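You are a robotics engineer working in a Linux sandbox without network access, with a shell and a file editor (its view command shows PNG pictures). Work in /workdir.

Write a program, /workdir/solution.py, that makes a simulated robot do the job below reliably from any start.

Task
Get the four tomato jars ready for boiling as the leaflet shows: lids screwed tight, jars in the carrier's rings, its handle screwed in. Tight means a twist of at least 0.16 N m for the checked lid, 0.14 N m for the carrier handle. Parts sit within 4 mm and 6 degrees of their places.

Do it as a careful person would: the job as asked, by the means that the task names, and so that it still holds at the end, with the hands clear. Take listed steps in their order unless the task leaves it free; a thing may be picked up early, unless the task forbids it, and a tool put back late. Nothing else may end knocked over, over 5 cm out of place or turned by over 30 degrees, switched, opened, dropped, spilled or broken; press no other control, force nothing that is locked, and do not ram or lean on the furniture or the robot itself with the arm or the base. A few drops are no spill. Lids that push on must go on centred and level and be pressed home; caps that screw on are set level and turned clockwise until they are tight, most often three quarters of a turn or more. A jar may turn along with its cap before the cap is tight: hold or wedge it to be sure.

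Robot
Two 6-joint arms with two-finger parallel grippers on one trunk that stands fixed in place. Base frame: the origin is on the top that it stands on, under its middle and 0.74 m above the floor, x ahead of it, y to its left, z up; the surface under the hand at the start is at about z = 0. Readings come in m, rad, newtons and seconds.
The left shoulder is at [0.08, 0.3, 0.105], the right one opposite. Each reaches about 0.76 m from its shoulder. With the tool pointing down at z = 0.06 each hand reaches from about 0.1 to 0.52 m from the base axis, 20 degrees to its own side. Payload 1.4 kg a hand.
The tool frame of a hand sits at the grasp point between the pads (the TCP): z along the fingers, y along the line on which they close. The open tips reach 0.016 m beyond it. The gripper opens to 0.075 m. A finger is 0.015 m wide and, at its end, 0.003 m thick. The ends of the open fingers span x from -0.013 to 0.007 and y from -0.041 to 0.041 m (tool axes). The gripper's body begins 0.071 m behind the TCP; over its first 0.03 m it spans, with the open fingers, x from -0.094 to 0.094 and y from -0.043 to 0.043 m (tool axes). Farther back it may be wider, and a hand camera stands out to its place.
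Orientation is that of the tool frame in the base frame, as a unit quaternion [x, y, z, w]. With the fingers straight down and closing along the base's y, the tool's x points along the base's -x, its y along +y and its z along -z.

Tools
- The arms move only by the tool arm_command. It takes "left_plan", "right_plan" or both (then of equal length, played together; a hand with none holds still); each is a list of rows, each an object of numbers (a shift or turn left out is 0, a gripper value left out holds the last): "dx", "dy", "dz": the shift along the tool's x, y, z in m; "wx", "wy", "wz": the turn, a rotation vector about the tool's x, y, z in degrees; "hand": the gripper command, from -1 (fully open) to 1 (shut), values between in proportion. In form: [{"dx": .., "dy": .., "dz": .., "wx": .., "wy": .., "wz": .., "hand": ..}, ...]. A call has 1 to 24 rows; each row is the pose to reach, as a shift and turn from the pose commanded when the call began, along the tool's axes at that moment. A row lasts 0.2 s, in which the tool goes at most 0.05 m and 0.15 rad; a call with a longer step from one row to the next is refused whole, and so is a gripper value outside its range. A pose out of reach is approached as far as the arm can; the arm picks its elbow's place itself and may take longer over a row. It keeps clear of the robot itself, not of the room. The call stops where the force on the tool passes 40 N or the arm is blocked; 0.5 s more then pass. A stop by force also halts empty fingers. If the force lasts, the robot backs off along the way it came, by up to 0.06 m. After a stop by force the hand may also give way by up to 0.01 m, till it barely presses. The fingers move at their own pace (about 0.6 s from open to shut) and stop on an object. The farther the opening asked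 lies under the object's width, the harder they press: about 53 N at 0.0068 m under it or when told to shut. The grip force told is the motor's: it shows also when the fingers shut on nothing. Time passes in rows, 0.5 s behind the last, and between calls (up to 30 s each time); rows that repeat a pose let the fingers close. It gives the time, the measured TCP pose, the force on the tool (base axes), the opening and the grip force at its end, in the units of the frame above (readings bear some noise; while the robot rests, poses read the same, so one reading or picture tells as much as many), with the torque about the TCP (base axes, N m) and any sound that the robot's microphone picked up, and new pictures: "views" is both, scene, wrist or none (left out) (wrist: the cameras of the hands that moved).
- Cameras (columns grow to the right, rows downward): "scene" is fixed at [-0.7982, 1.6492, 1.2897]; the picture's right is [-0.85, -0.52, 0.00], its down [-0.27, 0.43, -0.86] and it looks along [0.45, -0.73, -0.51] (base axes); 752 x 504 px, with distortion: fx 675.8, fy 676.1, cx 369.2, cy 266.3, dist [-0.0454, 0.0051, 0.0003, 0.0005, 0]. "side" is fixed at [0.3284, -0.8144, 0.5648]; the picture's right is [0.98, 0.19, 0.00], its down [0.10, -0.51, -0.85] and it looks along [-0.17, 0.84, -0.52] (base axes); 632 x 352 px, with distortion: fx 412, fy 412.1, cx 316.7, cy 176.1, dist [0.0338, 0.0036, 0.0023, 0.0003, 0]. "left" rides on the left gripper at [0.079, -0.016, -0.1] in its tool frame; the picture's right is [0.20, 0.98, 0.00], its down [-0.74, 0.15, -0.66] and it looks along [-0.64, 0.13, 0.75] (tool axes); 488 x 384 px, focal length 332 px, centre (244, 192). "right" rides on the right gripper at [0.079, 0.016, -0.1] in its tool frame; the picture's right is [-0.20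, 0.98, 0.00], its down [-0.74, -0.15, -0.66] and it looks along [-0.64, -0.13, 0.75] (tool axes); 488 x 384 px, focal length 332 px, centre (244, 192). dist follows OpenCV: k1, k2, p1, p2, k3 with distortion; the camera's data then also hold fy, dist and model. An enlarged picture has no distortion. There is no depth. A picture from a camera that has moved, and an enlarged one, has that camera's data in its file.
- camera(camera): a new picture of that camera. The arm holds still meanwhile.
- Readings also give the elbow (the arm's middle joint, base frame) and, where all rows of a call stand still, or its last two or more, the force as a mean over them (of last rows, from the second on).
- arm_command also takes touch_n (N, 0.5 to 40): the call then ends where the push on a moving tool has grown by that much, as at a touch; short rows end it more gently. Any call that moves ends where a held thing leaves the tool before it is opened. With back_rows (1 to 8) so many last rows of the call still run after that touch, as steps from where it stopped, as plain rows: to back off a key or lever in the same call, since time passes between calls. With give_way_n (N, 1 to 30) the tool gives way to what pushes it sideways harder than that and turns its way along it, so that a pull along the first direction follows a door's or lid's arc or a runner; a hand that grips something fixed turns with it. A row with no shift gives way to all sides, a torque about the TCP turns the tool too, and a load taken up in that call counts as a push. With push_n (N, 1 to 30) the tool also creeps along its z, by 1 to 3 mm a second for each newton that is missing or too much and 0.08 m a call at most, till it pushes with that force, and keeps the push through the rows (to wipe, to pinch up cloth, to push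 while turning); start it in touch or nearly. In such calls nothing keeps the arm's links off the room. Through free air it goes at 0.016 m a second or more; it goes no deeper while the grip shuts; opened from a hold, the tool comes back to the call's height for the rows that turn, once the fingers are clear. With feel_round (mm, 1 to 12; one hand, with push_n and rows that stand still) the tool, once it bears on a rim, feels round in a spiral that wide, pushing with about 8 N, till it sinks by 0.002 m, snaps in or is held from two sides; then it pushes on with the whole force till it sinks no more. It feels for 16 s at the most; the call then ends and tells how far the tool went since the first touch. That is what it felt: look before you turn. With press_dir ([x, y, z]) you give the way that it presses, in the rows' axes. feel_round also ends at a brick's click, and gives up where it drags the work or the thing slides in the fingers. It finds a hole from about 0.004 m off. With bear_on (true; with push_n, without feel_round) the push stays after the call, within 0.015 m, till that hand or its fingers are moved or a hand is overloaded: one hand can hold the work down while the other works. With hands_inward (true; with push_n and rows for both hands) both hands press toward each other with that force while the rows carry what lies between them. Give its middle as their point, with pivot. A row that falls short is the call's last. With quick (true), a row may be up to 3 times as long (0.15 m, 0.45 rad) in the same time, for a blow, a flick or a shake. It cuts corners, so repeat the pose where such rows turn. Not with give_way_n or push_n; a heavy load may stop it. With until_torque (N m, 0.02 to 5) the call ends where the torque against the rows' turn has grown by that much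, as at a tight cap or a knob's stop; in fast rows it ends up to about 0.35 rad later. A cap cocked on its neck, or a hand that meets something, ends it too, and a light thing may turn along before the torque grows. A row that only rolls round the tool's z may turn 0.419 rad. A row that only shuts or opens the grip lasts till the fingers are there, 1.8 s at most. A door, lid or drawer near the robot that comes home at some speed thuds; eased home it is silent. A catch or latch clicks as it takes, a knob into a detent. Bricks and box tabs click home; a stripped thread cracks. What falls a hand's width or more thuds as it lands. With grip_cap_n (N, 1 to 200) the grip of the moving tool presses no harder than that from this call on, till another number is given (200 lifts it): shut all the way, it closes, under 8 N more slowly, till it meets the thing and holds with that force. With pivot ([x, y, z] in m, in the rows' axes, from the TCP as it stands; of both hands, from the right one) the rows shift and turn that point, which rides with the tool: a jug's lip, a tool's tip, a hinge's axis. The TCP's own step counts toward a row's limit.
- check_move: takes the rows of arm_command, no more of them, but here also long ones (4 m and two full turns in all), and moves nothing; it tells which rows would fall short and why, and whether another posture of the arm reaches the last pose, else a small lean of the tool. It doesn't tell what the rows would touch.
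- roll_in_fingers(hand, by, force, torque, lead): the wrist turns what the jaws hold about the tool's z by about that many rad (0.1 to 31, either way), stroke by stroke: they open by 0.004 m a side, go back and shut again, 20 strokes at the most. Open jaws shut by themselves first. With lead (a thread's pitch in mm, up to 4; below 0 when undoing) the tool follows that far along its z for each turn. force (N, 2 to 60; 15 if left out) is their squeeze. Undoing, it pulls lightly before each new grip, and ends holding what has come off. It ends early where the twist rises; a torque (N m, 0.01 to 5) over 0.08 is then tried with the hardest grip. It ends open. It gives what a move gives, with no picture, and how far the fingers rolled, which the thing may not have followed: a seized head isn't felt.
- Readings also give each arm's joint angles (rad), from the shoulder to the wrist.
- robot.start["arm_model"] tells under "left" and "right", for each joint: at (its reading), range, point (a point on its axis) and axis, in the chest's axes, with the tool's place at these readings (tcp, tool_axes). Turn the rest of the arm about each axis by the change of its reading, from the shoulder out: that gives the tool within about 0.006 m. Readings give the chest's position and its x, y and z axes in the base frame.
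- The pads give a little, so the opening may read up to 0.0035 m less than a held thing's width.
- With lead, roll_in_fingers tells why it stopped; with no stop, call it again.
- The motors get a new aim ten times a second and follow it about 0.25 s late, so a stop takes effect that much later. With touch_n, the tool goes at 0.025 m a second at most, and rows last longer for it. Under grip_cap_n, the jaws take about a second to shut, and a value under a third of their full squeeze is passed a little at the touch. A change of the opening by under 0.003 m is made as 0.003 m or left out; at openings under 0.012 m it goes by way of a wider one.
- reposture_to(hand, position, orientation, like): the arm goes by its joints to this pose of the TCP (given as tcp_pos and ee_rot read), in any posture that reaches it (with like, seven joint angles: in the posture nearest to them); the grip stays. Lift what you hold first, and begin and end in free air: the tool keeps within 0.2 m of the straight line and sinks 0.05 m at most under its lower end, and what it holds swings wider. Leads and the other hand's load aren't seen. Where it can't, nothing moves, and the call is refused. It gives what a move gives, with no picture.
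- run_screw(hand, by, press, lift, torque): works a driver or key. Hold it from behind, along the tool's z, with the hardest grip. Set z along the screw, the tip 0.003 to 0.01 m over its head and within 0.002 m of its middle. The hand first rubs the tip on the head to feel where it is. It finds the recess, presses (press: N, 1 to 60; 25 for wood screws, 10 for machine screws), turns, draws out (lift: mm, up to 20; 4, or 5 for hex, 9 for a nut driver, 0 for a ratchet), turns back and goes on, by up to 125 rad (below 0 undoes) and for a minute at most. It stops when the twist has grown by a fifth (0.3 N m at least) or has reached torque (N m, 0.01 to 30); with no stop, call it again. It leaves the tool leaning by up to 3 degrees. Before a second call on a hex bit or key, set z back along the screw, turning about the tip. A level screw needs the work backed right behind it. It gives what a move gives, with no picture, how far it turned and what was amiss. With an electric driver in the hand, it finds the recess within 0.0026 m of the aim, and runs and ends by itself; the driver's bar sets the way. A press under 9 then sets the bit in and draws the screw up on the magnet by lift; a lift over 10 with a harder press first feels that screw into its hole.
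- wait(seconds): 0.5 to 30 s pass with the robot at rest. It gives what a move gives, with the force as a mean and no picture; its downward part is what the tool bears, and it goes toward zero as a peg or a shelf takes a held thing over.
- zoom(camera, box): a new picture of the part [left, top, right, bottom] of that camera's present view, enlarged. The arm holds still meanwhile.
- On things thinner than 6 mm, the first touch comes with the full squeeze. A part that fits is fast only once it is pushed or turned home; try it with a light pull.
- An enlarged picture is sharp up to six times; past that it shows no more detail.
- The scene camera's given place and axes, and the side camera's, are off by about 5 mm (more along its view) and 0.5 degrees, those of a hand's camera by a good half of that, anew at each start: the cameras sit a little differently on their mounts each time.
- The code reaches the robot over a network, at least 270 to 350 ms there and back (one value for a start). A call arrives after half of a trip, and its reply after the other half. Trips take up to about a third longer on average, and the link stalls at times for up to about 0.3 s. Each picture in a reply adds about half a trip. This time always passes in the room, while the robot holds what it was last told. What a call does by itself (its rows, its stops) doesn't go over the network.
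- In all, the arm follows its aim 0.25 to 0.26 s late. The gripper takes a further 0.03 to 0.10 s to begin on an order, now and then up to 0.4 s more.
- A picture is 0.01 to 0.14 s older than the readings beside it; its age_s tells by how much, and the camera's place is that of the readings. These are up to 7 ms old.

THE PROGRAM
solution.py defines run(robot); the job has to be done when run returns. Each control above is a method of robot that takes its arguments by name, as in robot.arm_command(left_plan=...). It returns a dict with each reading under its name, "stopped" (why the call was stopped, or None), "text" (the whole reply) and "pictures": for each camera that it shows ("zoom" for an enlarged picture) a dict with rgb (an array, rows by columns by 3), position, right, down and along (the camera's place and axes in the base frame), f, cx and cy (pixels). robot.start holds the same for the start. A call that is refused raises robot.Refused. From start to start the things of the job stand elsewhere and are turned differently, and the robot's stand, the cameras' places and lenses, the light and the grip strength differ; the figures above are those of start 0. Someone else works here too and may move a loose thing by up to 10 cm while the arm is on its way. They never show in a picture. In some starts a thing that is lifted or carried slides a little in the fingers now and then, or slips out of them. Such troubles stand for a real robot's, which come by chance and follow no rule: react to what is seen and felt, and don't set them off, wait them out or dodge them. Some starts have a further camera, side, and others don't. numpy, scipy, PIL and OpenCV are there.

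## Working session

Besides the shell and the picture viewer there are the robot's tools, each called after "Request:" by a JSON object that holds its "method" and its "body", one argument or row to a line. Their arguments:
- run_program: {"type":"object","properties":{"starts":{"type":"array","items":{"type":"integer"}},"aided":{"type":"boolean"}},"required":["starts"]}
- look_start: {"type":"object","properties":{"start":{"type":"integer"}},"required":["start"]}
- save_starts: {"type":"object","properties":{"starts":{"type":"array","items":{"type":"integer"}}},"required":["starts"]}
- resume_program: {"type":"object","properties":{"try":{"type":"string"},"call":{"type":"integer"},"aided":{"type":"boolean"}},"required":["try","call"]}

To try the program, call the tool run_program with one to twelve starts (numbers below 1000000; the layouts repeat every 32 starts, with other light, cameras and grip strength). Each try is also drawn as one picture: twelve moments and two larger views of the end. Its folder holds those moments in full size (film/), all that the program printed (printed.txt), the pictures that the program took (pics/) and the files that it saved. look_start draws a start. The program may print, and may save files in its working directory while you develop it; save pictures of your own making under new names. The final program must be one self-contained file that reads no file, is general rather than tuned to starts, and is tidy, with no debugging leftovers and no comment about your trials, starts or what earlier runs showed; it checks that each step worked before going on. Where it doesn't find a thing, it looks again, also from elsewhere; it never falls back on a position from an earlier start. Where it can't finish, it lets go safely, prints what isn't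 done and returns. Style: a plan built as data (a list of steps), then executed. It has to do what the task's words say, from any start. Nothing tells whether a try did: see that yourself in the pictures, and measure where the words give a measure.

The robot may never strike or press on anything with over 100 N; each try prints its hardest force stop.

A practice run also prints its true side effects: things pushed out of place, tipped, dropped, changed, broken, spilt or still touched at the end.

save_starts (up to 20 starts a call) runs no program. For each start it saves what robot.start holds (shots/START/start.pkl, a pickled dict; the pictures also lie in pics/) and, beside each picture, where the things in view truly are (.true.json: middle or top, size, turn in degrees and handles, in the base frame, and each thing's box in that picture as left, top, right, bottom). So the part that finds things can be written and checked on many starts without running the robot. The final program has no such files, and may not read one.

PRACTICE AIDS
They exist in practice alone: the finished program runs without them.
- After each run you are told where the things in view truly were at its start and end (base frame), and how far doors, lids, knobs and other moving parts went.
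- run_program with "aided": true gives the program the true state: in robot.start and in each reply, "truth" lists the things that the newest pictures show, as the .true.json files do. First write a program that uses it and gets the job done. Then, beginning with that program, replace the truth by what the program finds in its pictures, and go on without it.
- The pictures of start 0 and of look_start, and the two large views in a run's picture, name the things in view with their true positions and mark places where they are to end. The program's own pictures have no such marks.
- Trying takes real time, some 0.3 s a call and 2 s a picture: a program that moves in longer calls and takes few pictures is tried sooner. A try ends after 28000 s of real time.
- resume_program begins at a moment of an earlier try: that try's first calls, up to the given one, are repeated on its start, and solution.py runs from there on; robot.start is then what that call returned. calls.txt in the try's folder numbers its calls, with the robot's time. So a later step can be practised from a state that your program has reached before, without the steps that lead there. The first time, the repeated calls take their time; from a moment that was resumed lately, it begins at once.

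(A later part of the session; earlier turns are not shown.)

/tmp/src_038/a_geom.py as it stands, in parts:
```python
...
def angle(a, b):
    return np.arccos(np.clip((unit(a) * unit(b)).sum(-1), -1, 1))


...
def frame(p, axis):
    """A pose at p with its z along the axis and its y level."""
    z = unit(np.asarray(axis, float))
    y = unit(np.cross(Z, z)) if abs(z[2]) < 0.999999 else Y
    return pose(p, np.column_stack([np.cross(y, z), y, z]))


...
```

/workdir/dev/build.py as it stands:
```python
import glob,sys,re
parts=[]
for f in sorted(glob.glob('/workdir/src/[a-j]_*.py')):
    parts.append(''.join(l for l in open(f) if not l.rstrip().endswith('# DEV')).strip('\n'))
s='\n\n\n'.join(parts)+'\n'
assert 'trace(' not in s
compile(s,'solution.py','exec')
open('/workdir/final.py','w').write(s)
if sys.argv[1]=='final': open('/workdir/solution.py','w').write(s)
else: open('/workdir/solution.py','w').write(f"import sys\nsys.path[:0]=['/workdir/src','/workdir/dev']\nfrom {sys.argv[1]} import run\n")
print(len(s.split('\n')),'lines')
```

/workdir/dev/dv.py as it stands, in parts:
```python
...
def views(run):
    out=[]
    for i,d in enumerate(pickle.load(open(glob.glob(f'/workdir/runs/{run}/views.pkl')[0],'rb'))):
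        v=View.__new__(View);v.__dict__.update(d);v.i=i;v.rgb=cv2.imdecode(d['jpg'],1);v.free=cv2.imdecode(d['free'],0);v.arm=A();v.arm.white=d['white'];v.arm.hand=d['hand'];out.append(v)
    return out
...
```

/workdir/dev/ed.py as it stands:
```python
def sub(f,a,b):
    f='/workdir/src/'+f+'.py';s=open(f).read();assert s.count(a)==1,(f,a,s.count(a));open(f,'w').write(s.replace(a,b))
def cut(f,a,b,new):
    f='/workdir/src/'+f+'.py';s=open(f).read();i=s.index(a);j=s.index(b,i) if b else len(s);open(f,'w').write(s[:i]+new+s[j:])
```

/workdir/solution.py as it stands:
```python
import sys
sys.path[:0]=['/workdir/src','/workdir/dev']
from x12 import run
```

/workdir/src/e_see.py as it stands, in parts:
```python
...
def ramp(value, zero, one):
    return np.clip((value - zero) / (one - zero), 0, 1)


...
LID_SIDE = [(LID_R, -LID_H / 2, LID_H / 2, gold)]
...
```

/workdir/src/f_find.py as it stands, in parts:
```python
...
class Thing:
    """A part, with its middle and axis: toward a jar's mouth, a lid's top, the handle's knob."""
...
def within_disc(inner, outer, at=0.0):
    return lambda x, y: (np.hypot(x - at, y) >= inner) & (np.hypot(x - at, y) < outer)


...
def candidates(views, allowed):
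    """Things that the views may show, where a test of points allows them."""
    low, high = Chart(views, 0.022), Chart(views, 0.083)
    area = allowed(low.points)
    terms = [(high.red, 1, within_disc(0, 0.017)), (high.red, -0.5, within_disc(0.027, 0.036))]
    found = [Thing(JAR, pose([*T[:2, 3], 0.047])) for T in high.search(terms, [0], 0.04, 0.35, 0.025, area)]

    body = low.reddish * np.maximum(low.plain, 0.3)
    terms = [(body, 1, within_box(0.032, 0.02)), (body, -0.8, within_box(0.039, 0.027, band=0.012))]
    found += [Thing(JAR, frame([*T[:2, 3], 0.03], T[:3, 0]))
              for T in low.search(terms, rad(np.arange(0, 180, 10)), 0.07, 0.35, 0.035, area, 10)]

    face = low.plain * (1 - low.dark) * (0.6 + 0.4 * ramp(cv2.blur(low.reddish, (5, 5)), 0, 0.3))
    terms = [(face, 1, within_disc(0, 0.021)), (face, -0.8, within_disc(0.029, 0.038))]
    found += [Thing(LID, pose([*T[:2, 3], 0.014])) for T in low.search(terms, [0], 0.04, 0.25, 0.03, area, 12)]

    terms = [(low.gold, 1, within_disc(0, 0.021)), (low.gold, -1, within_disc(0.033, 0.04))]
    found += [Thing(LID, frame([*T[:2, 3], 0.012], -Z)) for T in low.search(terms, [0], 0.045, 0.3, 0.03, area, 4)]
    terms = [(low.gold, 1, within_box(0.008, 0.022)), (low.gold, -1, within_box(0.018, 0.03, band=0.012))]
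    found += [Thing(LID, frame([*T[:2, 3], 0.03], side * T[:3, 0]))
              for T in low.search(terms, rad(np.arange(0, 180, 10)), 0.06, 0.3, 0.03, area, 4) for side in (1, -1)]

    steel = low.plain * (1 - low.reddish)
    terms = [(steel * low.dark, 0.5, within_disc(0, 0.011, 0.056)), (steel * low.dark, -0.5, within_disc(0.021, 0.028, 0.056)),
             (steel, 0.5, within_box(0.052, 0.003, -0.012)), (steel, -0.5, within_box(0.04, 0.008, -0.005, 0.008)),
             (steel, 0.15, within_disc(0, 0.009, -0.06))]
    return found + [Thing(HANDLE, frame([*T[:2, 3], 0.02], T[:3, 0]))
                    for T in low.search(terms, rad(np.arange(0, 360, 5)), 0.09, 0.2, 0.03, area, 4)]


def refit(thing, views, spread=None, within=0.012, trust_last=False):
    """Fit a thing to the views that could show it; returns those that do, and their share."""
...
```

```bash
cd /workdir/dev && python3 - <<'E'
from ed import *
sub('f_find','''    terms = [(low.gold, 1, within_disc(0, 0.021))''','''    off_floor = area & (cv2.blur(low.gold, (51, 51)) < 0.27)
    terms = [(low.gold, 1, within_disc(0, 0.021))''')
sub('f_find','[0], 0.045, 0.3, 0.03, area, 4)','[0], 0.045, 0.3, 0.03, off_floor, 4)')
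sub('f_find','0.06, 0.3, 0.03, area, 4)','0.06, 0.3, 0.03, off_floor, 4)')
E
cat > u5.py <<'E'
from dv import *
import e_see
S=[]
for run,ks in [('18',[3]),('22',[2]),('5',[3,4]),('8',[2])]:
    V=views('038_start'+run);N=open(f'/workdir/runs/038_start{run}/notes.txt').read().split('\n')
    ends=[int(l.split()[2][1:]) for l in N if len(l.split())>3 and l.split()[3]=='carrier']
    for k in ks:
        W=V[ends[k]-22:ends[k]];T={tuple(x['centre']):x['tilt'] for v in W for x in v.truth or [] if x['name']=='checked lid' and x['tilt']>40}
        print(run,[(t.at[:2]*1e3).round() for t in candidates(W,lambda p:p[...,0]<0.5) if t.kind is LID and not t.upright])
        for p,t in T.items(): S.append((W,np.array(p),t))
    if run=='22': S.append(([V[292],V[293]],np.array([0.217,-0.267,0.016]),180))
    if run=='5': S.append(([V[320],V[389],V[315]],np.array([0.365,-0.002,0.006]),180))
for lo,hi,top in [(0.13,0.29,0.006),(0.11,0.24,0.006),(0.1,0.2,0.006),(0.13,0.29,0.002),(0.11,0.24,0.003),(0.2,0.33,-0.0059)]:
    LID_SIDE[0]=(LID_R,-0.006,top,lambda t:ramp(t.wood,lo,hi));o=[]
    for W,p,tt in S:
        t=Thing(LID,frame(p+[0.003,-0.002,0.003],-Z if tt>100 else rot(2,rad(-34))[:,0]));g,s=refit(t,W)
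        o.append(f"{((t.at-p)*1e3).round().astype(int)}t{np.degrees(angle(t.T[:3,2],Z))-tt:.0f}:{s:.2f}")
    print(lo,hi,top,*o)
E
python3 u5.py
```

```text
18 [array([318.,  30.]), array([237.,   9.]), array([291., 678.]), array([237., 681.]), array([315.,  27.]), array([315.,  27.]), array([231., 681.]), array([231., 681.]), array([291., 675.]), array([291., 675.]), array([ 447., -144.]), array([ 447., -144.])]
22 [array([ 219., -261.]), array([  12., -567.]), array([ 216., -252.]), array([ 216., -252.]), array([  12., -564.]), array([  12., -564.]), array([ 384., -306.]), array([ 384., -306.]), array([ 198., -546.]), array([ 198., -546.])]
5 [array([360.,  -6.]), array([279., 678.]), array([237., 681.]), array([  -3., -474.]), array([354.,  -9.]), array([354.,  -9.]), array([204., 681.]), array([204., 681.]), array([279., 678.]), array([279., 678.]), array([105., 681.]), array([105., 681.])]
5 [array([366.,   3.]), array([279., 678.]), array([   0., -474.]), array([207., 681.]), array([207., 681.]), array([363.,   0.]), array([363.,   0.]), array([276., 678.]), array([276., 678.]), array([111., 681.]), array([111., 681.])]
8 [array([471., -78.]), array([312., 678.]), array([240., 681.]), array([  -3., -474.]), array([468., -84.]), array([468., -84.]), array([306., 675.]), array([306., 675.]), array([234., 681.]), array([234., 681.]), array([ 348., -201.]), array([ 348., -201.])]
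0.13 0.29 0.006 [ 0 -1 -1]t-13:0.42 [ 0 -1 -3]t-4:0.87 [ 1  0 -3]t-11:0.51 [-1  0  0]t-3:0.79 [ 2 -1 -5]t2:0.40 [ 1 -2  3]t-12:0.64 [ 3 -2 -2]t-2:0.68 [ 4 -1 -6]t-3:0.85
0.11 0.24 0.006 [ 0 -1  2]t-9:0.43 [ 0 -1 -2]t-4:0.87 [ 1  0 -3]t-9:0.50 [-1  0  1]t-2:0.79 [ 1 -1 -4]t2:0.43 [ 1 -2  3]t-11:0.64 [ 3 -2 -2]t-2:0.69 [ 2  0 -3]t-4:0.83
0.1 0.2 0.006 [ 0 -1  3]t-18:0.46 [ 0 -1  0]t-4:0.87 [ 1  0 -2]t-13:0.52 [-1  0  1]t-2:0.80 [ 1 -1 -2]t2:0.43 [ 0 -1  6]t-10:0.64 [ 3 -1 -2]t-2:0.71 [ 1  0 -1]t-5:0.83
0.13 0.29 0.002 [ 0 -1 -1]t-6:0.44 [ 0 -1 -4]t-1:0.87 [ 1  0 -4]t-3:0.53 [0 0 0]t-2:0.78 [ 3 -1 -3]t7:0.42 [ 0 -1  2]t-7:0.64 [ 3 -1 -2]t-3:0.67 [ 3 -1 -6]t-4:0.85
0.11 0.24 0.003 [0 0 2]t-5:0.43 [ 0 -1 -2]t-2:0.87 [ 1  0 -4]t-2:0.52 [0 0 1]t-1:0.79 [ 2 -1 -1]t5:0.43 [ 0 -2  3]t-7:0.64 [ 3 -1 -2]t-1:0.69 [ 2  0 -3]t-4:0.84
0.2 0.33 -0.0059 [ 1 -1 -7]t-18:0.39 [ 1 -1 -9]t4:0.83 [ 1  0 -6]t-5:0.51 [-1  0 -1]t-0:0.78 [ 7 -4 -3]t13:0.30 [ 1 -2 -5]t-6:0.54 [ 3 -1 -4]t-1:0.74 [  4  -1 -10]t-12:0.87
```

```bash
cd /workdir && ls && ls src dev && wc -l src/* && cat dev/build.py dev/ed.py
```

```text
dev
final.py
mont.py
pics
runs
shots
solution.py
src
start0
tools_dump.py
tools_dump2.py
v
dev:
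004_start22.pkl
004_start24.pkl
007_start2.sight
007_start29.sight
007_start3.sight
007_start7.sight
__pycache__
arm0.py
b1.py
b2.py
b3.py
build.py
cam0.py
collect.py
collect2.py
data.py
devrun.py
dv.py
e1.py
e2.py
e3.py
e4.py
ed.py
ev.py
ev2.py
exp.py
final_036.txt
fs.py
hh.py
ht.py
ht2.py
jt.py
kin.py
kin0.py
l2.py
lg.py
ll.py
lt.py
mv.py
n1.py
p1.py
p2.py
p3.py
p4.py
p5.py
p6.py
p7.py
p8.py
p9.py
r1.py
r2.py
r3.py
r4.py
r5.pkl
r5.py
r6.py
r7.py
r8.py
rec.py
rubplot.py
st.py
state_0.pkl
state_15.pkl
state_16.pkl
state_20.pkl
state_22.pkl
state_24.pkl
state_27.pkl
state_29.pkl
state_6.pkl
state_8.pkl
sv.py
sv2.py
t1.py
t10.py
t11.py
t12.py
t13.py
t14.py
t15.py
t16.py
t17.py
t18.py
t19.py
t2.py
t20.py
t21.py
t22.py
t23.py
t24.py
t25.py
t26.py
t27.py
t28.py
t29.py
t3.py
t30.py
t31.py
t32.py
t33.py
t34.py
t35.py
t36.py
t37.py
t38.py
t39.py
t39n.py
t4.py
t40.py
t41.py
t42.py
t43.py
t44.py
t45.py
t46.py
t47.py
t48.py
t49.py
t5.py
t50.py
t51.py
t52.py
t53.py
t54.py
t55.py
t6.py
t7.py
t8.py
t9.py
tt.py
u1.py
u2.py
u3.py
u4.py
u5.py
vv.py
x1.py
x10.py
x11.py
x12.py
x2.py
x3.py
x4.py
x5.py
x6.py
x7.py
x8.py
x9.py

src:
__pycache__
a_geom.py
b_space.py
c_arm.py
d_calib.py
e_see.py
f_find.py
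g_cell.py
h_plan.py
i_skill.py
j_main.py
      0 src/__pycache__
    189 src/a_geom.py
    156 src/b_space.py
    237 src/c_arm.py
    160 src/d_calib.py
    242 src/e_see.py
    231 src/f_find.py
    258 src/g_cell.py
    230 src/h_plan.py
    323 src/i_skill.py
    323 src/j_main.py
   2349 totalwc: src/__pycache__: Is a directory
```

```bash
cd /workdir && cat dev/build.py dev/ed.py dev/devrun.py dev/x12.py; cat src/a_geom.py src/b_space.py
```

```text
import glob,sys,re
parts=[]
for f in sorted(glob.glob('/workdir/src/[a-j]_*.py')):
    parts.append(''.join(l for l in open(f) if not l.rstrip().endswith('# DEV')).strip('\n'))
s='\n\n\n'.join(parts)+'\n'
assert 'trace(' not in s
compile(s,'solution.py','exec')
open('/workdir/final.py','w').write(s)
if sys.argv[1]=='final': open('/workdir/solution.py','w').write(s)
else: open('/workdir/solution.py','w').write(f"import sys\nsys.path[:0]=['/workdir/src','/workdir/dev']\nfrom {sys.argv[1]} import run\n")
print(len(s.split('\n')),'lines')
def sub(f,a,b):
    f='/workdir/src/'+f+'.py';s=open(f).read();assert s.count(a)==1,(f,a,s.count(a));open(f,'w').write(s.replace(a,b))
def cut(f,a,b,new):
    f='/workdir/src/'+f+'.py';s=open(f).read();i=s.index(a);j=s.index(b,i) if b else len(s);open(f,'w').write(s[:i]+new+s[j:])
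"""Development only: runs the job with logs, and can go on from a saved step."""
import os,sys,pickle,time,traceback,glob,io
import g_cell,h_plan,i_skill,j_main
from j_main import *
from rec import *
np.set_printoptions(precision=1,suppress=True,linewidth=250)
G={}
NAMES={'JAR':JAR,'LID':LID,'HANDLE':HANDLE}
class P(pickle.Pickler):
    def persistent_id(s,o):
        if isinstance(o,Rec): return 'robot'
        if isinstance(o,Kind): return o.name.upper()
        if isinstance(o,Sighting): return 'none'
class U(pickle.Unpickler):
    def persistent_load(s,k): return G.get('robot') if k=='robot' else NAMES.get(k)
def true_of(t):
    r=G['robot'];c=[x for x in (r.truth or []) if x['name'].split()[-1]==t.kind.name]
    if not c: return ''
    x=min(c,key=lambda x:norm(t.at-x['centre']));return f" err{(t.at-x['centre'])*1e3} tt{x['tilt']} ty{x['yaw']:.0f}"
def fmt(w,prev):
    if isinstance(w,Thing): return f"{w.kind.name}{(w.at*1e3).round().astype(int)} t{np.degrees(angle(w.T[:3,2],Z)):.0f} h{np.degrees(np.arctan2(w.T[1,2],w.T[0,2])):.0f}"+true_of(w)
    if isinstance(w,Arm): return f"{w.hand[0]}{w.T[:3,3]*1e3} F{w.force} M{w.torque[2]:.2f} w{w.width*1e3:.1f} g{w.grip_force:.0f}"
    if isinstance(w,np.ndarray) and w.shape==(4,4) and isinstance(prev,Arm): return f"off{(prev.T-w)[:3,3]*1e3} {np.degrees(norm(untwist(inv(w)@prev.T)[3:])):.1f}deg"
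    if isinstance(w,str) and '\n' in w: return ' | '.join(l for l in w.split('\n') if not l.startswith(('left_','right_','time_s','chest','truth','right joints','left joints')))[:400]
    if isinstance(w,tuple): return ' '.join(str(np.round(np.asarray(x)*1e3).astype(int)) for x in w)
    return str(w)
def trace(*words):
    r=G['robot'];n=G['base']+len(r.log)-1
    note(f"{r.t:6.1f} c{n} v{len(G['views'])}",*[fmt(w,p) for w,p in zip(words,(None,)+words)])
    if words[0] in('STEP','MARK'):
        with open(f'state_{r.t:.1f}.pkl','wb') as f: P(f).dump((G['cell'],n))
        save()
def save():
    G['robot'].save();pickle.dump(G['views'],open('views.pkl','wb'))
for m in (g_cell,h_plan,i_skill,j_main): m.trace=trace
_view=Cell.view
def view(s,arm,*a):
    v=_view(s,arm,*a);G['views'].append(dict(hand=arm.hand,q=v.q,f=v.f,centre=v.centre,width=v.width,load=v.load,T=v.T,tool=v.tool,white=arm.white,n=len(G['robot'].log)-1,truth=G['robot'].truth,free=cv2.imencode('.png',v.free)[1],jpg=cv2.imencode('.jpg',v.rgb,[1,97,cv2.IMWRITE_JPEG_SAMPLING_FACTOR,cv2.IMWRITE_JPEG_SAMPLING_FACTOR_444])[1]));return v
Cell.view=view
def begin(robot):
    r=G['robot']=Rec(robot);G['views']=[];G['base']=0
    if robot.start.get('time_s',1)==0: cell=Cell(r)
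    else:
        no=os.getcwd().split('start')[-1];f=min(sorted(glob.glob(f"/workdir/runs/*_start{no}/state_*.pkl"))[::-1],key=lambda f:abs(float(f.split('state_')[1][:-4])-robot.start['time_s']));note('from',f,robot.start['time_s'])
        cell,G['base']=U(open(f,'rb')).load()
    G['cell']=cell;return cell
def runner(job):
    def run(robot):
        cell=begin(robot)
        try: job(cell)
        except Exception: print(traceback.format_exc()[-600:]);note(traceback.format_exc())
        save();print('t %.0f cpu %.0f'%(G['robot'].t,time.process_time()))
    return run
@runner
def run(cell):
    remaining=carry_out(cell,make_plan());trace('MARK');clear_hands(cell)
    print("Not done from: "+remaining[0].name if remaining else "All done.")
"""test harness: drops parts itself, to exercise the recovery"""
from devrun import *
import c_arm
rng=np.random.default_rng(int(os.getcwd().split('start')[-1])+int(os.getcwd().split('/')[-1][:3]))
DROPS={JAR:2,LID:2,HANDLE:1}
_follow=Arm.follow
def follow(s,way,step=0.04,grip=None):
    if s.held and DROPS[s.held.thing.kind] and norm((forward(s.hand,way[0])-forward(s.hand,way[-1]))[:3,3])>0.08 and rng.uniform()<(0.6 if s.held.thing.kind is not HANDLE else 1):
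        kind=s.held.thing.kind;DROPS[kind]-=1;real=s.robot
        class R:
            Refused=real.Refused
            def arm_command(_,**k):
                rows=k[s.hand+'_plan'];n=rng.integers(len(rows));rows[n]['hand']=-1.0;k[s.hand+'_plan']=rows[:n+2]
                s.robot=real;r=real.arm_command(**k);s.take_readings(r);s.aim=s.read;s.held=None;s.trim=np.zeros(6)
                trace('DROP',s);raise Trouble(f'TEST drop of {kind.name}')
        s.robot=R()
    return _follow(s,way,step,grip)
Arm.follow=follow
@runner
def run(cell):
    j_main.TRIES=5
    plan=[s for s in make_plan() if s.act in(map_table,seat_jar,set_lid,set_handle)]
    for s in plan:
        if s.act is set_lid: s.tries=1
    remaining=carry_out(cell,plan);trace('MARK');clear_hands(cell)
    print("Not done from: "+remaining[0].name if remaining else "All done.")
import contextlib
import copy
import itertools

import cv2
import numpy as np
from scipy import ndimage
from scipy.optimize import least_squares
from scipy.spatial import cKDTree
from scipy.spatial.transform import Rotation

# ---------------------------------------------------------------------------
# The parts (m)
# ---------------------------------------------------------------------------

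JAR_R, JAR_H = 0.028, 0.082
LID_R, LID_H, CHECKS = 0.027, 0.012, 0.00972
HANDLE_L, KNOB_R, KNOB_L, SOCKET_R, SOCKET_L, ROD_R = 0.138, 0.0155, 0.028, 0.012, 0.018, 0.005
PLATE_R, PLATE_H, RING_R, RING_TOP = 0.092, 0.009, 0.033, 0.031
STUD_TOP, THREAD_TOP = 0.022, 0.015
BOARD_H, BOARD_HALF, PEG_AT = 0.010, np.array([0.13, 0.10]), 0.086
TRIVET_H, TRIVET_HALF = 0.022, 0.083
RINGS = 0.0403 * np.array([[1, 1, 0], [-1, 1, 0], [-1, -1, 0], [1, -1, 0]])
RING_HOLES = np.array([[r * np.cos(a), r * np.sin(a), PLATE_H] for r, a in [(0, 0)] + [(0.017, k * np.pi / 3) for k in range(6)]])
HOLES = (RINGS[:, None] + RING_HOLES).reshape(-1, 3)

# ---------------------------------------------------------------------------
# Poses: 4 x 4 matrices, singly or in stacks
# ---------------------------------------------------------------------------

X, Y, Z = np.eye(3)
inv = np.linalg.inv
rad = np.radians
CIRCLE = np.array([[np.cos(a), np.sin(a), 0] for a in np.arange(48) * np.pi / 24])


def norm(v):
    return np.linalg.norm(v, axis=-1)


def unit(v):
    return v / np.maximum(norm(v), 1e-12)[..., None]


def angle(a, b):
    return np.arccos(np.clip((unit(a) * unit(b)).sum(-1), -1, 1))


def rot(axis, a):
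    """Rotation matrices about the coordinate axis 0, 1 or 2."""
    a = np.asarray(a, float)
    i, j = (axis + 1) % 3, (axis + 2) % 3
    R = np.zeros(a.shape + (3, 3))
    R[..., axis, axis] = 1
    R[..., i, i] = R[..., j, j] = np.cos(a)
    R[..., j, i] = np.sin(a)
    R[..., i, j] = -R[..., j, i]
    return R


def pose(p=(0, 0, 0), R=np.eye(3)):
    p, R = np.asarray(p, float), np.asarray(R, float)
    T = np.zeros(np.broadcast_shapes(p.shape[:-1], R.shape[:-2]) + (4, 4))
    T[..., :3, :3], T[..., :3, 3], T[..., 3, 3] = R, p, 1
    return T


def turn(axis, a):
    return pose(R=rot(axis, a))


def twist(x):
    """The pose with shift x[:3] and rotation vector x[3:]."""
    return pose(x[..., :3], Rotation.from_rotvec(x[..., 3:]).as_matrix())


def untwist(T):
    return np.concatenate([T[..., :3, 3], Rotation.from_matrix(T[..., :3, :3]).as_rotvec()], -1)


def apply(T, points):
    return points @ np.swapaxes(T[..., :3, :3], -1, -2) + (T[..., None, :3, 3] if T.ndim > 2 else T[:3, 3])


def frame(p, axis):
    """A pose at p with its z along the axis and its y level."""
    z = unit(np.asarray(axis, float))
    y = unit(np.cross(Z, z)) if abs(z[2]) < 0.999999 else Y
    return pose(p, np.column_stack([np.cross(y, z), y, z]))


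def raised(T, by):
    return pose(by * Z) @ T


def backed(T, by):
    return T @ pose(-by * Z)


def between(A, B, step, step_turn=0.1):
    """Poses on the straight way from A (left out) to B."""
    d = untwist(inv(A) @ B)
    n = int(max(1, np.ceil(norm(d[:3]) / step - 1e-6), np.ceil(norm(d[3:]) / step_turn - 1e-6)))
    return A @ twist(np.arange(1, n + 1)[:, None] / n * d)


def grid(*axes):
    """All combinations of the given values, one array for each axis."""
    return [a.ravel() for a in np.meshgrid(*axes, indexing="ij")]


# ---------------------------------------------------------------------------
# Arm kinematics
# ---------------------------------------------------------------------------

SIDE = {"left": 1.0, "right": -1.0}
OTHER = {"left": "right", "right": "left"}
Q_MIN = np.array([-2.583, -1.536, 0.035, -1.536, 0.035, -2.059])
Q_MAX = np.array([3.019, 2.059, 3.054, 1.536, 3.107, 2.059])
UPPER_ARM, FOREARM, WRIST = 0.264, np.array([-0.06, 0, 0.245]), 0.074
WRIST_TO_TCP = np.array([0.044, 0, 0.1662])
OPENING, TIP = 0.075, 0.016


def foot(hand):
    return np.array([0.06, SIDE[hand] * 0.3, 0.105])


def links(hand, q):
    """Places of shoulder, elbow, both wrist joints and TCP, and the six links' axes."""
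    s, q = SIDE[hand], np.asarray(q, float)
    R = [rot(2, -s * q[..., 0])]
    for axis, a in [(1, q[..., 1]), (1, q[..., 2]), (1, q[..., 3]),
                    (0, s * (np.pi / 2 - q[..., 4])), (2, -s * q[..., 5])]:
        R.append(R[-1] @ rot(axis, a))
    P = [foot(hand) + R[0] @ (0.02 * X)]
    for k, arm in [(1, UPPER_ARM * Z), (2, FOREARM), (3, WRIST * Z), (5, WRIST_TO_TCP)]:
        P.append(P[-1] + R[k] @ arm)
    return P, R


def forward(hand, q):
    P, R = links(hand, q)
    return pose(P[-1], R[-1])


def inverse(hand, T):
    """Joint angles for tool poses, and how far each stays from a limit (below 0: out of reach)."""
    s, R = SIDE[hand], T[..., :3, :3]
    w = T[..., :3, 3] - R @ WRIST_TO_TCP - foot(hand)
    swing, out = np.arctan2(w[..., 1], w[..., 0]), norm(w[..., :2])
    R = rot(2, -swing) @ R
    pitch = np.arctan2(R[..., 0, 2], R[..., 2, 2])
    yaw = -np.arcsin(np.clip(R[..., 1, 2], -1, 1))
    R = rot(0, -yaw) @ rot(1, -pitch) @ R
    roll = np.arctan2(R[..., 1, 0], R[..., 0, 0])
    r, h = out - 0.02 - WRIST * np.sin(pitch), w[..., 2] - WRIST * np.cos(pitch)
    a, b = UPPER_ARM, norm(FOREARM)
    bend = np.arccos(np.clip((r * r + h * h - a * a - b * b) / (2 * a * b), -1, 1))
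    shoulder = np.arctan2(r, h) - np.arctan2(b * np.sin(bend), a + b * np.cos(bend))
    elbow = bend - np.arctan2(FOREARM[0], FOREARM[2])
    wrist = (pitch - shoulder - elbow + np.pi) % (2 * np.pi) - np.pi
    q = np.stack([-s * swing, shoulder, elbow, wrist, np.pi / 2 - s * yaw, -s * roll], -1)
    slack = np.minimum(q - Q_MIN, Q_MAX - q).min(-1)
    return q, np.minimum.reduce([slack, bend - 0.25, 4 * (out - 0.06), 1.3 - np.abs(yaw)])


def jacobian(hand, q):
    """How the tool shifts and turns with each joint, and the TCP."""
    P, R = links(hand, q)
    s = SIDE[hand]
    axes = np.stack([-s * R[0][..., 2], R[1][..., 1], R[2][..., 1], R[3][..., 1], -s * R[4][..., 0], -s * R[5][..., 2]], -2)
    levers = P[4][..., None, :] - np.stack([P[0] - 0.02 * R[0][..., 0], P[0], P[1], P[2], P[3], P[3]], -2)
    return np.swapaxes(np.concatenate([np.cross(axes, levers), axes], -1), -1, -2), P[4]


def gravity_torque(hand, q, load=0.0):
    """Rough torques (N m) that the arm's weight and a load (kg) put on the joints."""
    P, R = links(hand, q)
    s = SIDE[hand]
    masses = [(1, 1.0, (P[0] + P[1]) / 2), (2, 0.9, (P[1] + P[2]) / 2), (3, 0.45, (P[2] + P[3]) / 2),
              (5, 0.7, P[3] + R[5] @ [0.005, 0, 0.07]), (5, load, P[4])]
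    joints = [(1, P[0], R[1][..., 1]), (2, P[1], R[2][..., 1]), (3, P[2], R[3][..., 1]),
              (4, P[3], -s * R[4][..., 0]), (5, P[3], -s * R[5][..., 2])]
    torque = np.zeros(np.shape(q))
    for j, at, axis in joints:
        moment = sum(m * (c - at) for k, m, c in masses if k >= j)
        torque[..., j] = 9.81 * (moment[..., 0] * axis[..., 1] - moment[..., 1] * axis[..., 0])
    return torque
from a_geom import *  # DEV
# ---------------------------------------------------------------------------
# Free space: the robot as spheres, the things round it as distance functions
# ---------------------------------------------------------------------------

FINGER = np.array([(x, z, r) for z, r, xs in [
    (0.014, 0.002, (0.005, -0.003, -0.011)),
    (0.002, 0.003, (0.004, -0.009, -0.022)),
    (-0.012, 0.0045, (0.003, -0.016, -0.035)),
    (-0.028, 0.0065, (0.001, -0.015, -0.032, -0.050)),
    (-0.045, 0.009, (-0.001, -0.022, -0.045, -0.066)),
    (-0.060, 0.012, (-0.003, -0.024, -0.045, -0.066, -0.085))] for x in xs])
PALM = np.array([(x, y, -0.081, 0.017) for x in (-0.08, -0.056, -0.032, -0.008) for y in (-0.032, 0, 0.032)]
                + [(-0.044, 0, z, 0.032) for z in (-0.11, -0.14, -0.17)]
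                + [(-0.083, 0, -0.1, 0.019), (0.087, -0.017, -0.109, 0.019), (0.06, -0.013, -0.114, 0.008),
                   (0.035, -0.01, -0.117, 0.008), (0.01, -0.007, -0.12, 0.008)])
NOTHING = np.zeros((0, 4))


def hand_spheres(hand, width):
    """Rows of x, y, z and radius in the tool frame; the fingers come first."""
    x, z, r = FINGER.T
    fingers = [np.column_stack([x, s * (width / 2 + r), z, r]) for s in (1, -1)]
    return np.vstack(fingers + [PALM * [1, SIDE[hand], 1, 1]])


def arm_spheres(hand, q):
    """Centres and radii for wrist, forearm and upper arm."""
    P, R = links(hand, q)
    parts = [(P[3] + R[3] @ [-0.055, 0, 0], 0.044), (P[2] + R[3] @ [0, 0.015, 0], 0.042),
             (P[2] + R[3] @ [0, -0.015, 0], 0.042), (P[1] + R[2] @ [-0.03, 0, 0.02], 0.05)]
    parts += [(P[1] + R[2] @ [-0.06, 0, z], 0.036) for z in (0.06, 0.11, 0.16, 0.2)]
    parts += [(P[0] + R[1] @ (z * Z), 0.04) for z in (0.06, 0.11, 0.16, 0.21)] + [(P[1], 0.05)]
    return np.stack([c for c, _ in parts], -2), np.array([r for _, r in parts])


def cylinder(T, radius, low, high):
    """Distance to a cylinder along the z of T, from low to high."""
    def distance(points):
        p = (points - T[:3, 3]) @ T[:3, :3]
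        a = np.hypot(p[..., 0], p[..., 1]) - radius
        b = np.abs(p[..., 2] - (low + high) / 2) - (high - low) / 2
        return np.hypot(np.maximum(a, 0), np.maximum(b, 0)) + np.minimum(np.maximum(a, b), 0)
    return distance


def box(T, low, high):
    low, high = np.array(low), np.array(high)

    def distance(points):
        d = np.abs((points - T[:3, 3]) @ T[:3, :3] - (low + high) / 2) - (high - low) / 2
        return norm(np.maximum(d, 0)) + np.minimum(d.max(-1), 0)
    return distance


def balls(spheres):
    """Distance to spheres (rows of x, y, z, radius), up to 0.09 m."""
    sizes = np.digitize(spheres[:, 3], [0.005, 0.013, 0.025, 0.04, 0.053, 0.08])
    trees = [(cKDTree(spheres[sizes == size, :3]), np.r_[spheres[sizes == size, 3], 0]) for size in np.unique(sizes)]

    def distance(points):
        nearest = [(tree.query(points, distance_upper_bound=0.09 + radii.max()), radii) for tree, radii in trees]
        return np.minimum(np.minimum.reduce([gap - radii[k] for (gap, k), radii in nearest]), 0.09)
    return distance


def shrunk(shape, by):
    return lambda points: shape(points) + by


def level(height):
    return lambda points: points[..., 2] - height


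MAST = [cylinder(pose(), 0.065, 0, 0.1), cylinder(frame(0.06 * Z, [-0.28, 0, 1]), 0.055, 0, 1.0)]
# Going by its readings, the robot keeps its hands out of these spheres round the arms' feet.
GUARDS = np.array([(0.06, s * 0.3 + y, z, r) for s in (1, -1) for y, z, r in [(-0.07, 0.02, 0.055), (0.07, 0.02, 0.055), (0, 0.1, 0.061)]])


class Space:
    """Where one arm may be, with a given opening and load, among given shapes."""

    def __init__(self, arm, shapes, width=OPENING, load=NOTHING):
        self.arm, self.hand, self.shapes = arm, arm.hand, shapes
        hand = hand_spheres(arm.hand, width)
        hand[2 * len(FINGER):, 3] += 0.004
        self.bare, self.tool = hand, np.vstack([hand, load])

    def clearance(self, q):
        """The least distance to the shapes and to the arm's own foot and upper arm."""
        q = np.atleast_2d(q)
        if len(q) > 1500:
            return np.concatenate([self.clearance(part) for part in np.array_split(q, len(q) // 1000 + 1)])
        P, R = links(self.hand, q)
        arm, arm_radii = arm_spheres(self.hand, q)
        centres = np.concatenate([apply(pose(P[4], R[5]), self.tool[:, :3]), arm], 1)
        radii = np.r_[self.tool[:, 3], arm_radii + 0.004]
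        least = np.minimum.reduce([(shape(centres) - radii).min(-1) for shape in self.shapes])
        near = norm(P[4][:, None] - GUARDS[:, :3]).min(1) < 0.22
        if near.any():
            read = apply(forward(self.hand, self.arm.read_joints(q[near], 1)), self.bare[:, :3])
            gaps = np.minimum.reduce([norm(read - guard[:3]) - guard[3] for guard in GUARDS]) - self.bare[:, 3]
            least[near] = np.minimum(least[near], gaps.min(1))
        n = len(self.tool) + 3
        p = (centres[:, :n] - P[0][:, None]) @ R[0]
        base = cylinder(pose([-0.02, 0, -0.105]), 0.037, 0, 0.07)(p)
        shoulder = cylinder(turn(0, np.pi / 2), 0.036, -0.042, 0.042)(p)
        upper = cylinder(pose(), 0.034, 0, UPPER_ARM)((centres[:, :n] - P[0][:, None]) @ R[1])
        return np.minimum(least, (np.minimum.reduce([base, shoulder, upper]) - radii[:n]).min(-1) - 0.003)

    def rate(self, T, slack=0.03):
        """Joint angles and clearance for a stack of tool poses; -1 where out of reach."""
        q, spare = self.arm.reach(T)
        clear = np.full(len(T), -1.0)
        if (spare > slack).any():
            clear[spare > slack] = self.clearance(q[spare > slack])
        return q, clear

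    def route(self, start, goal, margin, rng):
        """Corners of a way in joint space that keeps the margin, less only close to its ends."""
        ends = np.array([start, goal])
        tight = np.minimum(self.clearance(ends) - 0.003, margin)
        slack = min(self.arm.reach(forward(self.hand, ends))[1].min(), 0.02) - 0.01
        reach = np.array([0.4, 0.4, 0.35, 0.25, 0.2, 0.1])

        def free(a, b):
            q = a + (b - a) * np.linspace(0, 1, int(np.abs(b - a) @ reach / 0.015) + 2)[:, None]
            need = np.minimum(margin, (tight + 0.1 * np.abs(q[:, None] - ends) @ reach).min(1))
            if (self.clearance(q[::-4]) < need[::-4]).any():
                return False
            again, spare = self.arm.reach(forward(self.hand, q))
            return np.abs(again - q).max() < 1e-3 and spare.min() > slack and (self.clearance(q) >= need).all()

        def shortened(way):
            corners = [way[0]]
            while len(way) > 1:
                way = way[next(k for k in range(len(way) - 1, 0, -1) if k == 1 or free(way[0], way[k])):]
                corners.append(way[0])
            return corners

        if free(start, goal):
            return [start, goal]
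        # Two trees of ways grow from the ends, by steps that tend upward and into open space, until they meet.
        trees = [[start]], [[goal]]
        for k in range(600):
            tree, other = trees[k % 2], trees[1 - k % 2]
            way = tree[int(len(tree) * rng.uniform() ** 0.7)]
            steps = rng.normal([0, -0.8, 0, 0.2, 0, 0], 1, (8, 6)) * rng.choice([0.04, 0.1, 0.25])
            options = np.clip(way[-1] + steps, Q_MIN + 0.05, Q_MAX - 0.04)
            q = options[np.minimum(self.clearance(options), margin + 0.01).argmax()]
            if free(way[-1], q):
                tree.append(way + [q])
                for far in (other[0], min(other, key=lambda far: np.abs(far[-1] - q) @ reach)):
                    if free(q, far[-1]):
                        return shortened((way + [q] + far[::-1])[::-1 if k % 2 else 1])
        return None
```

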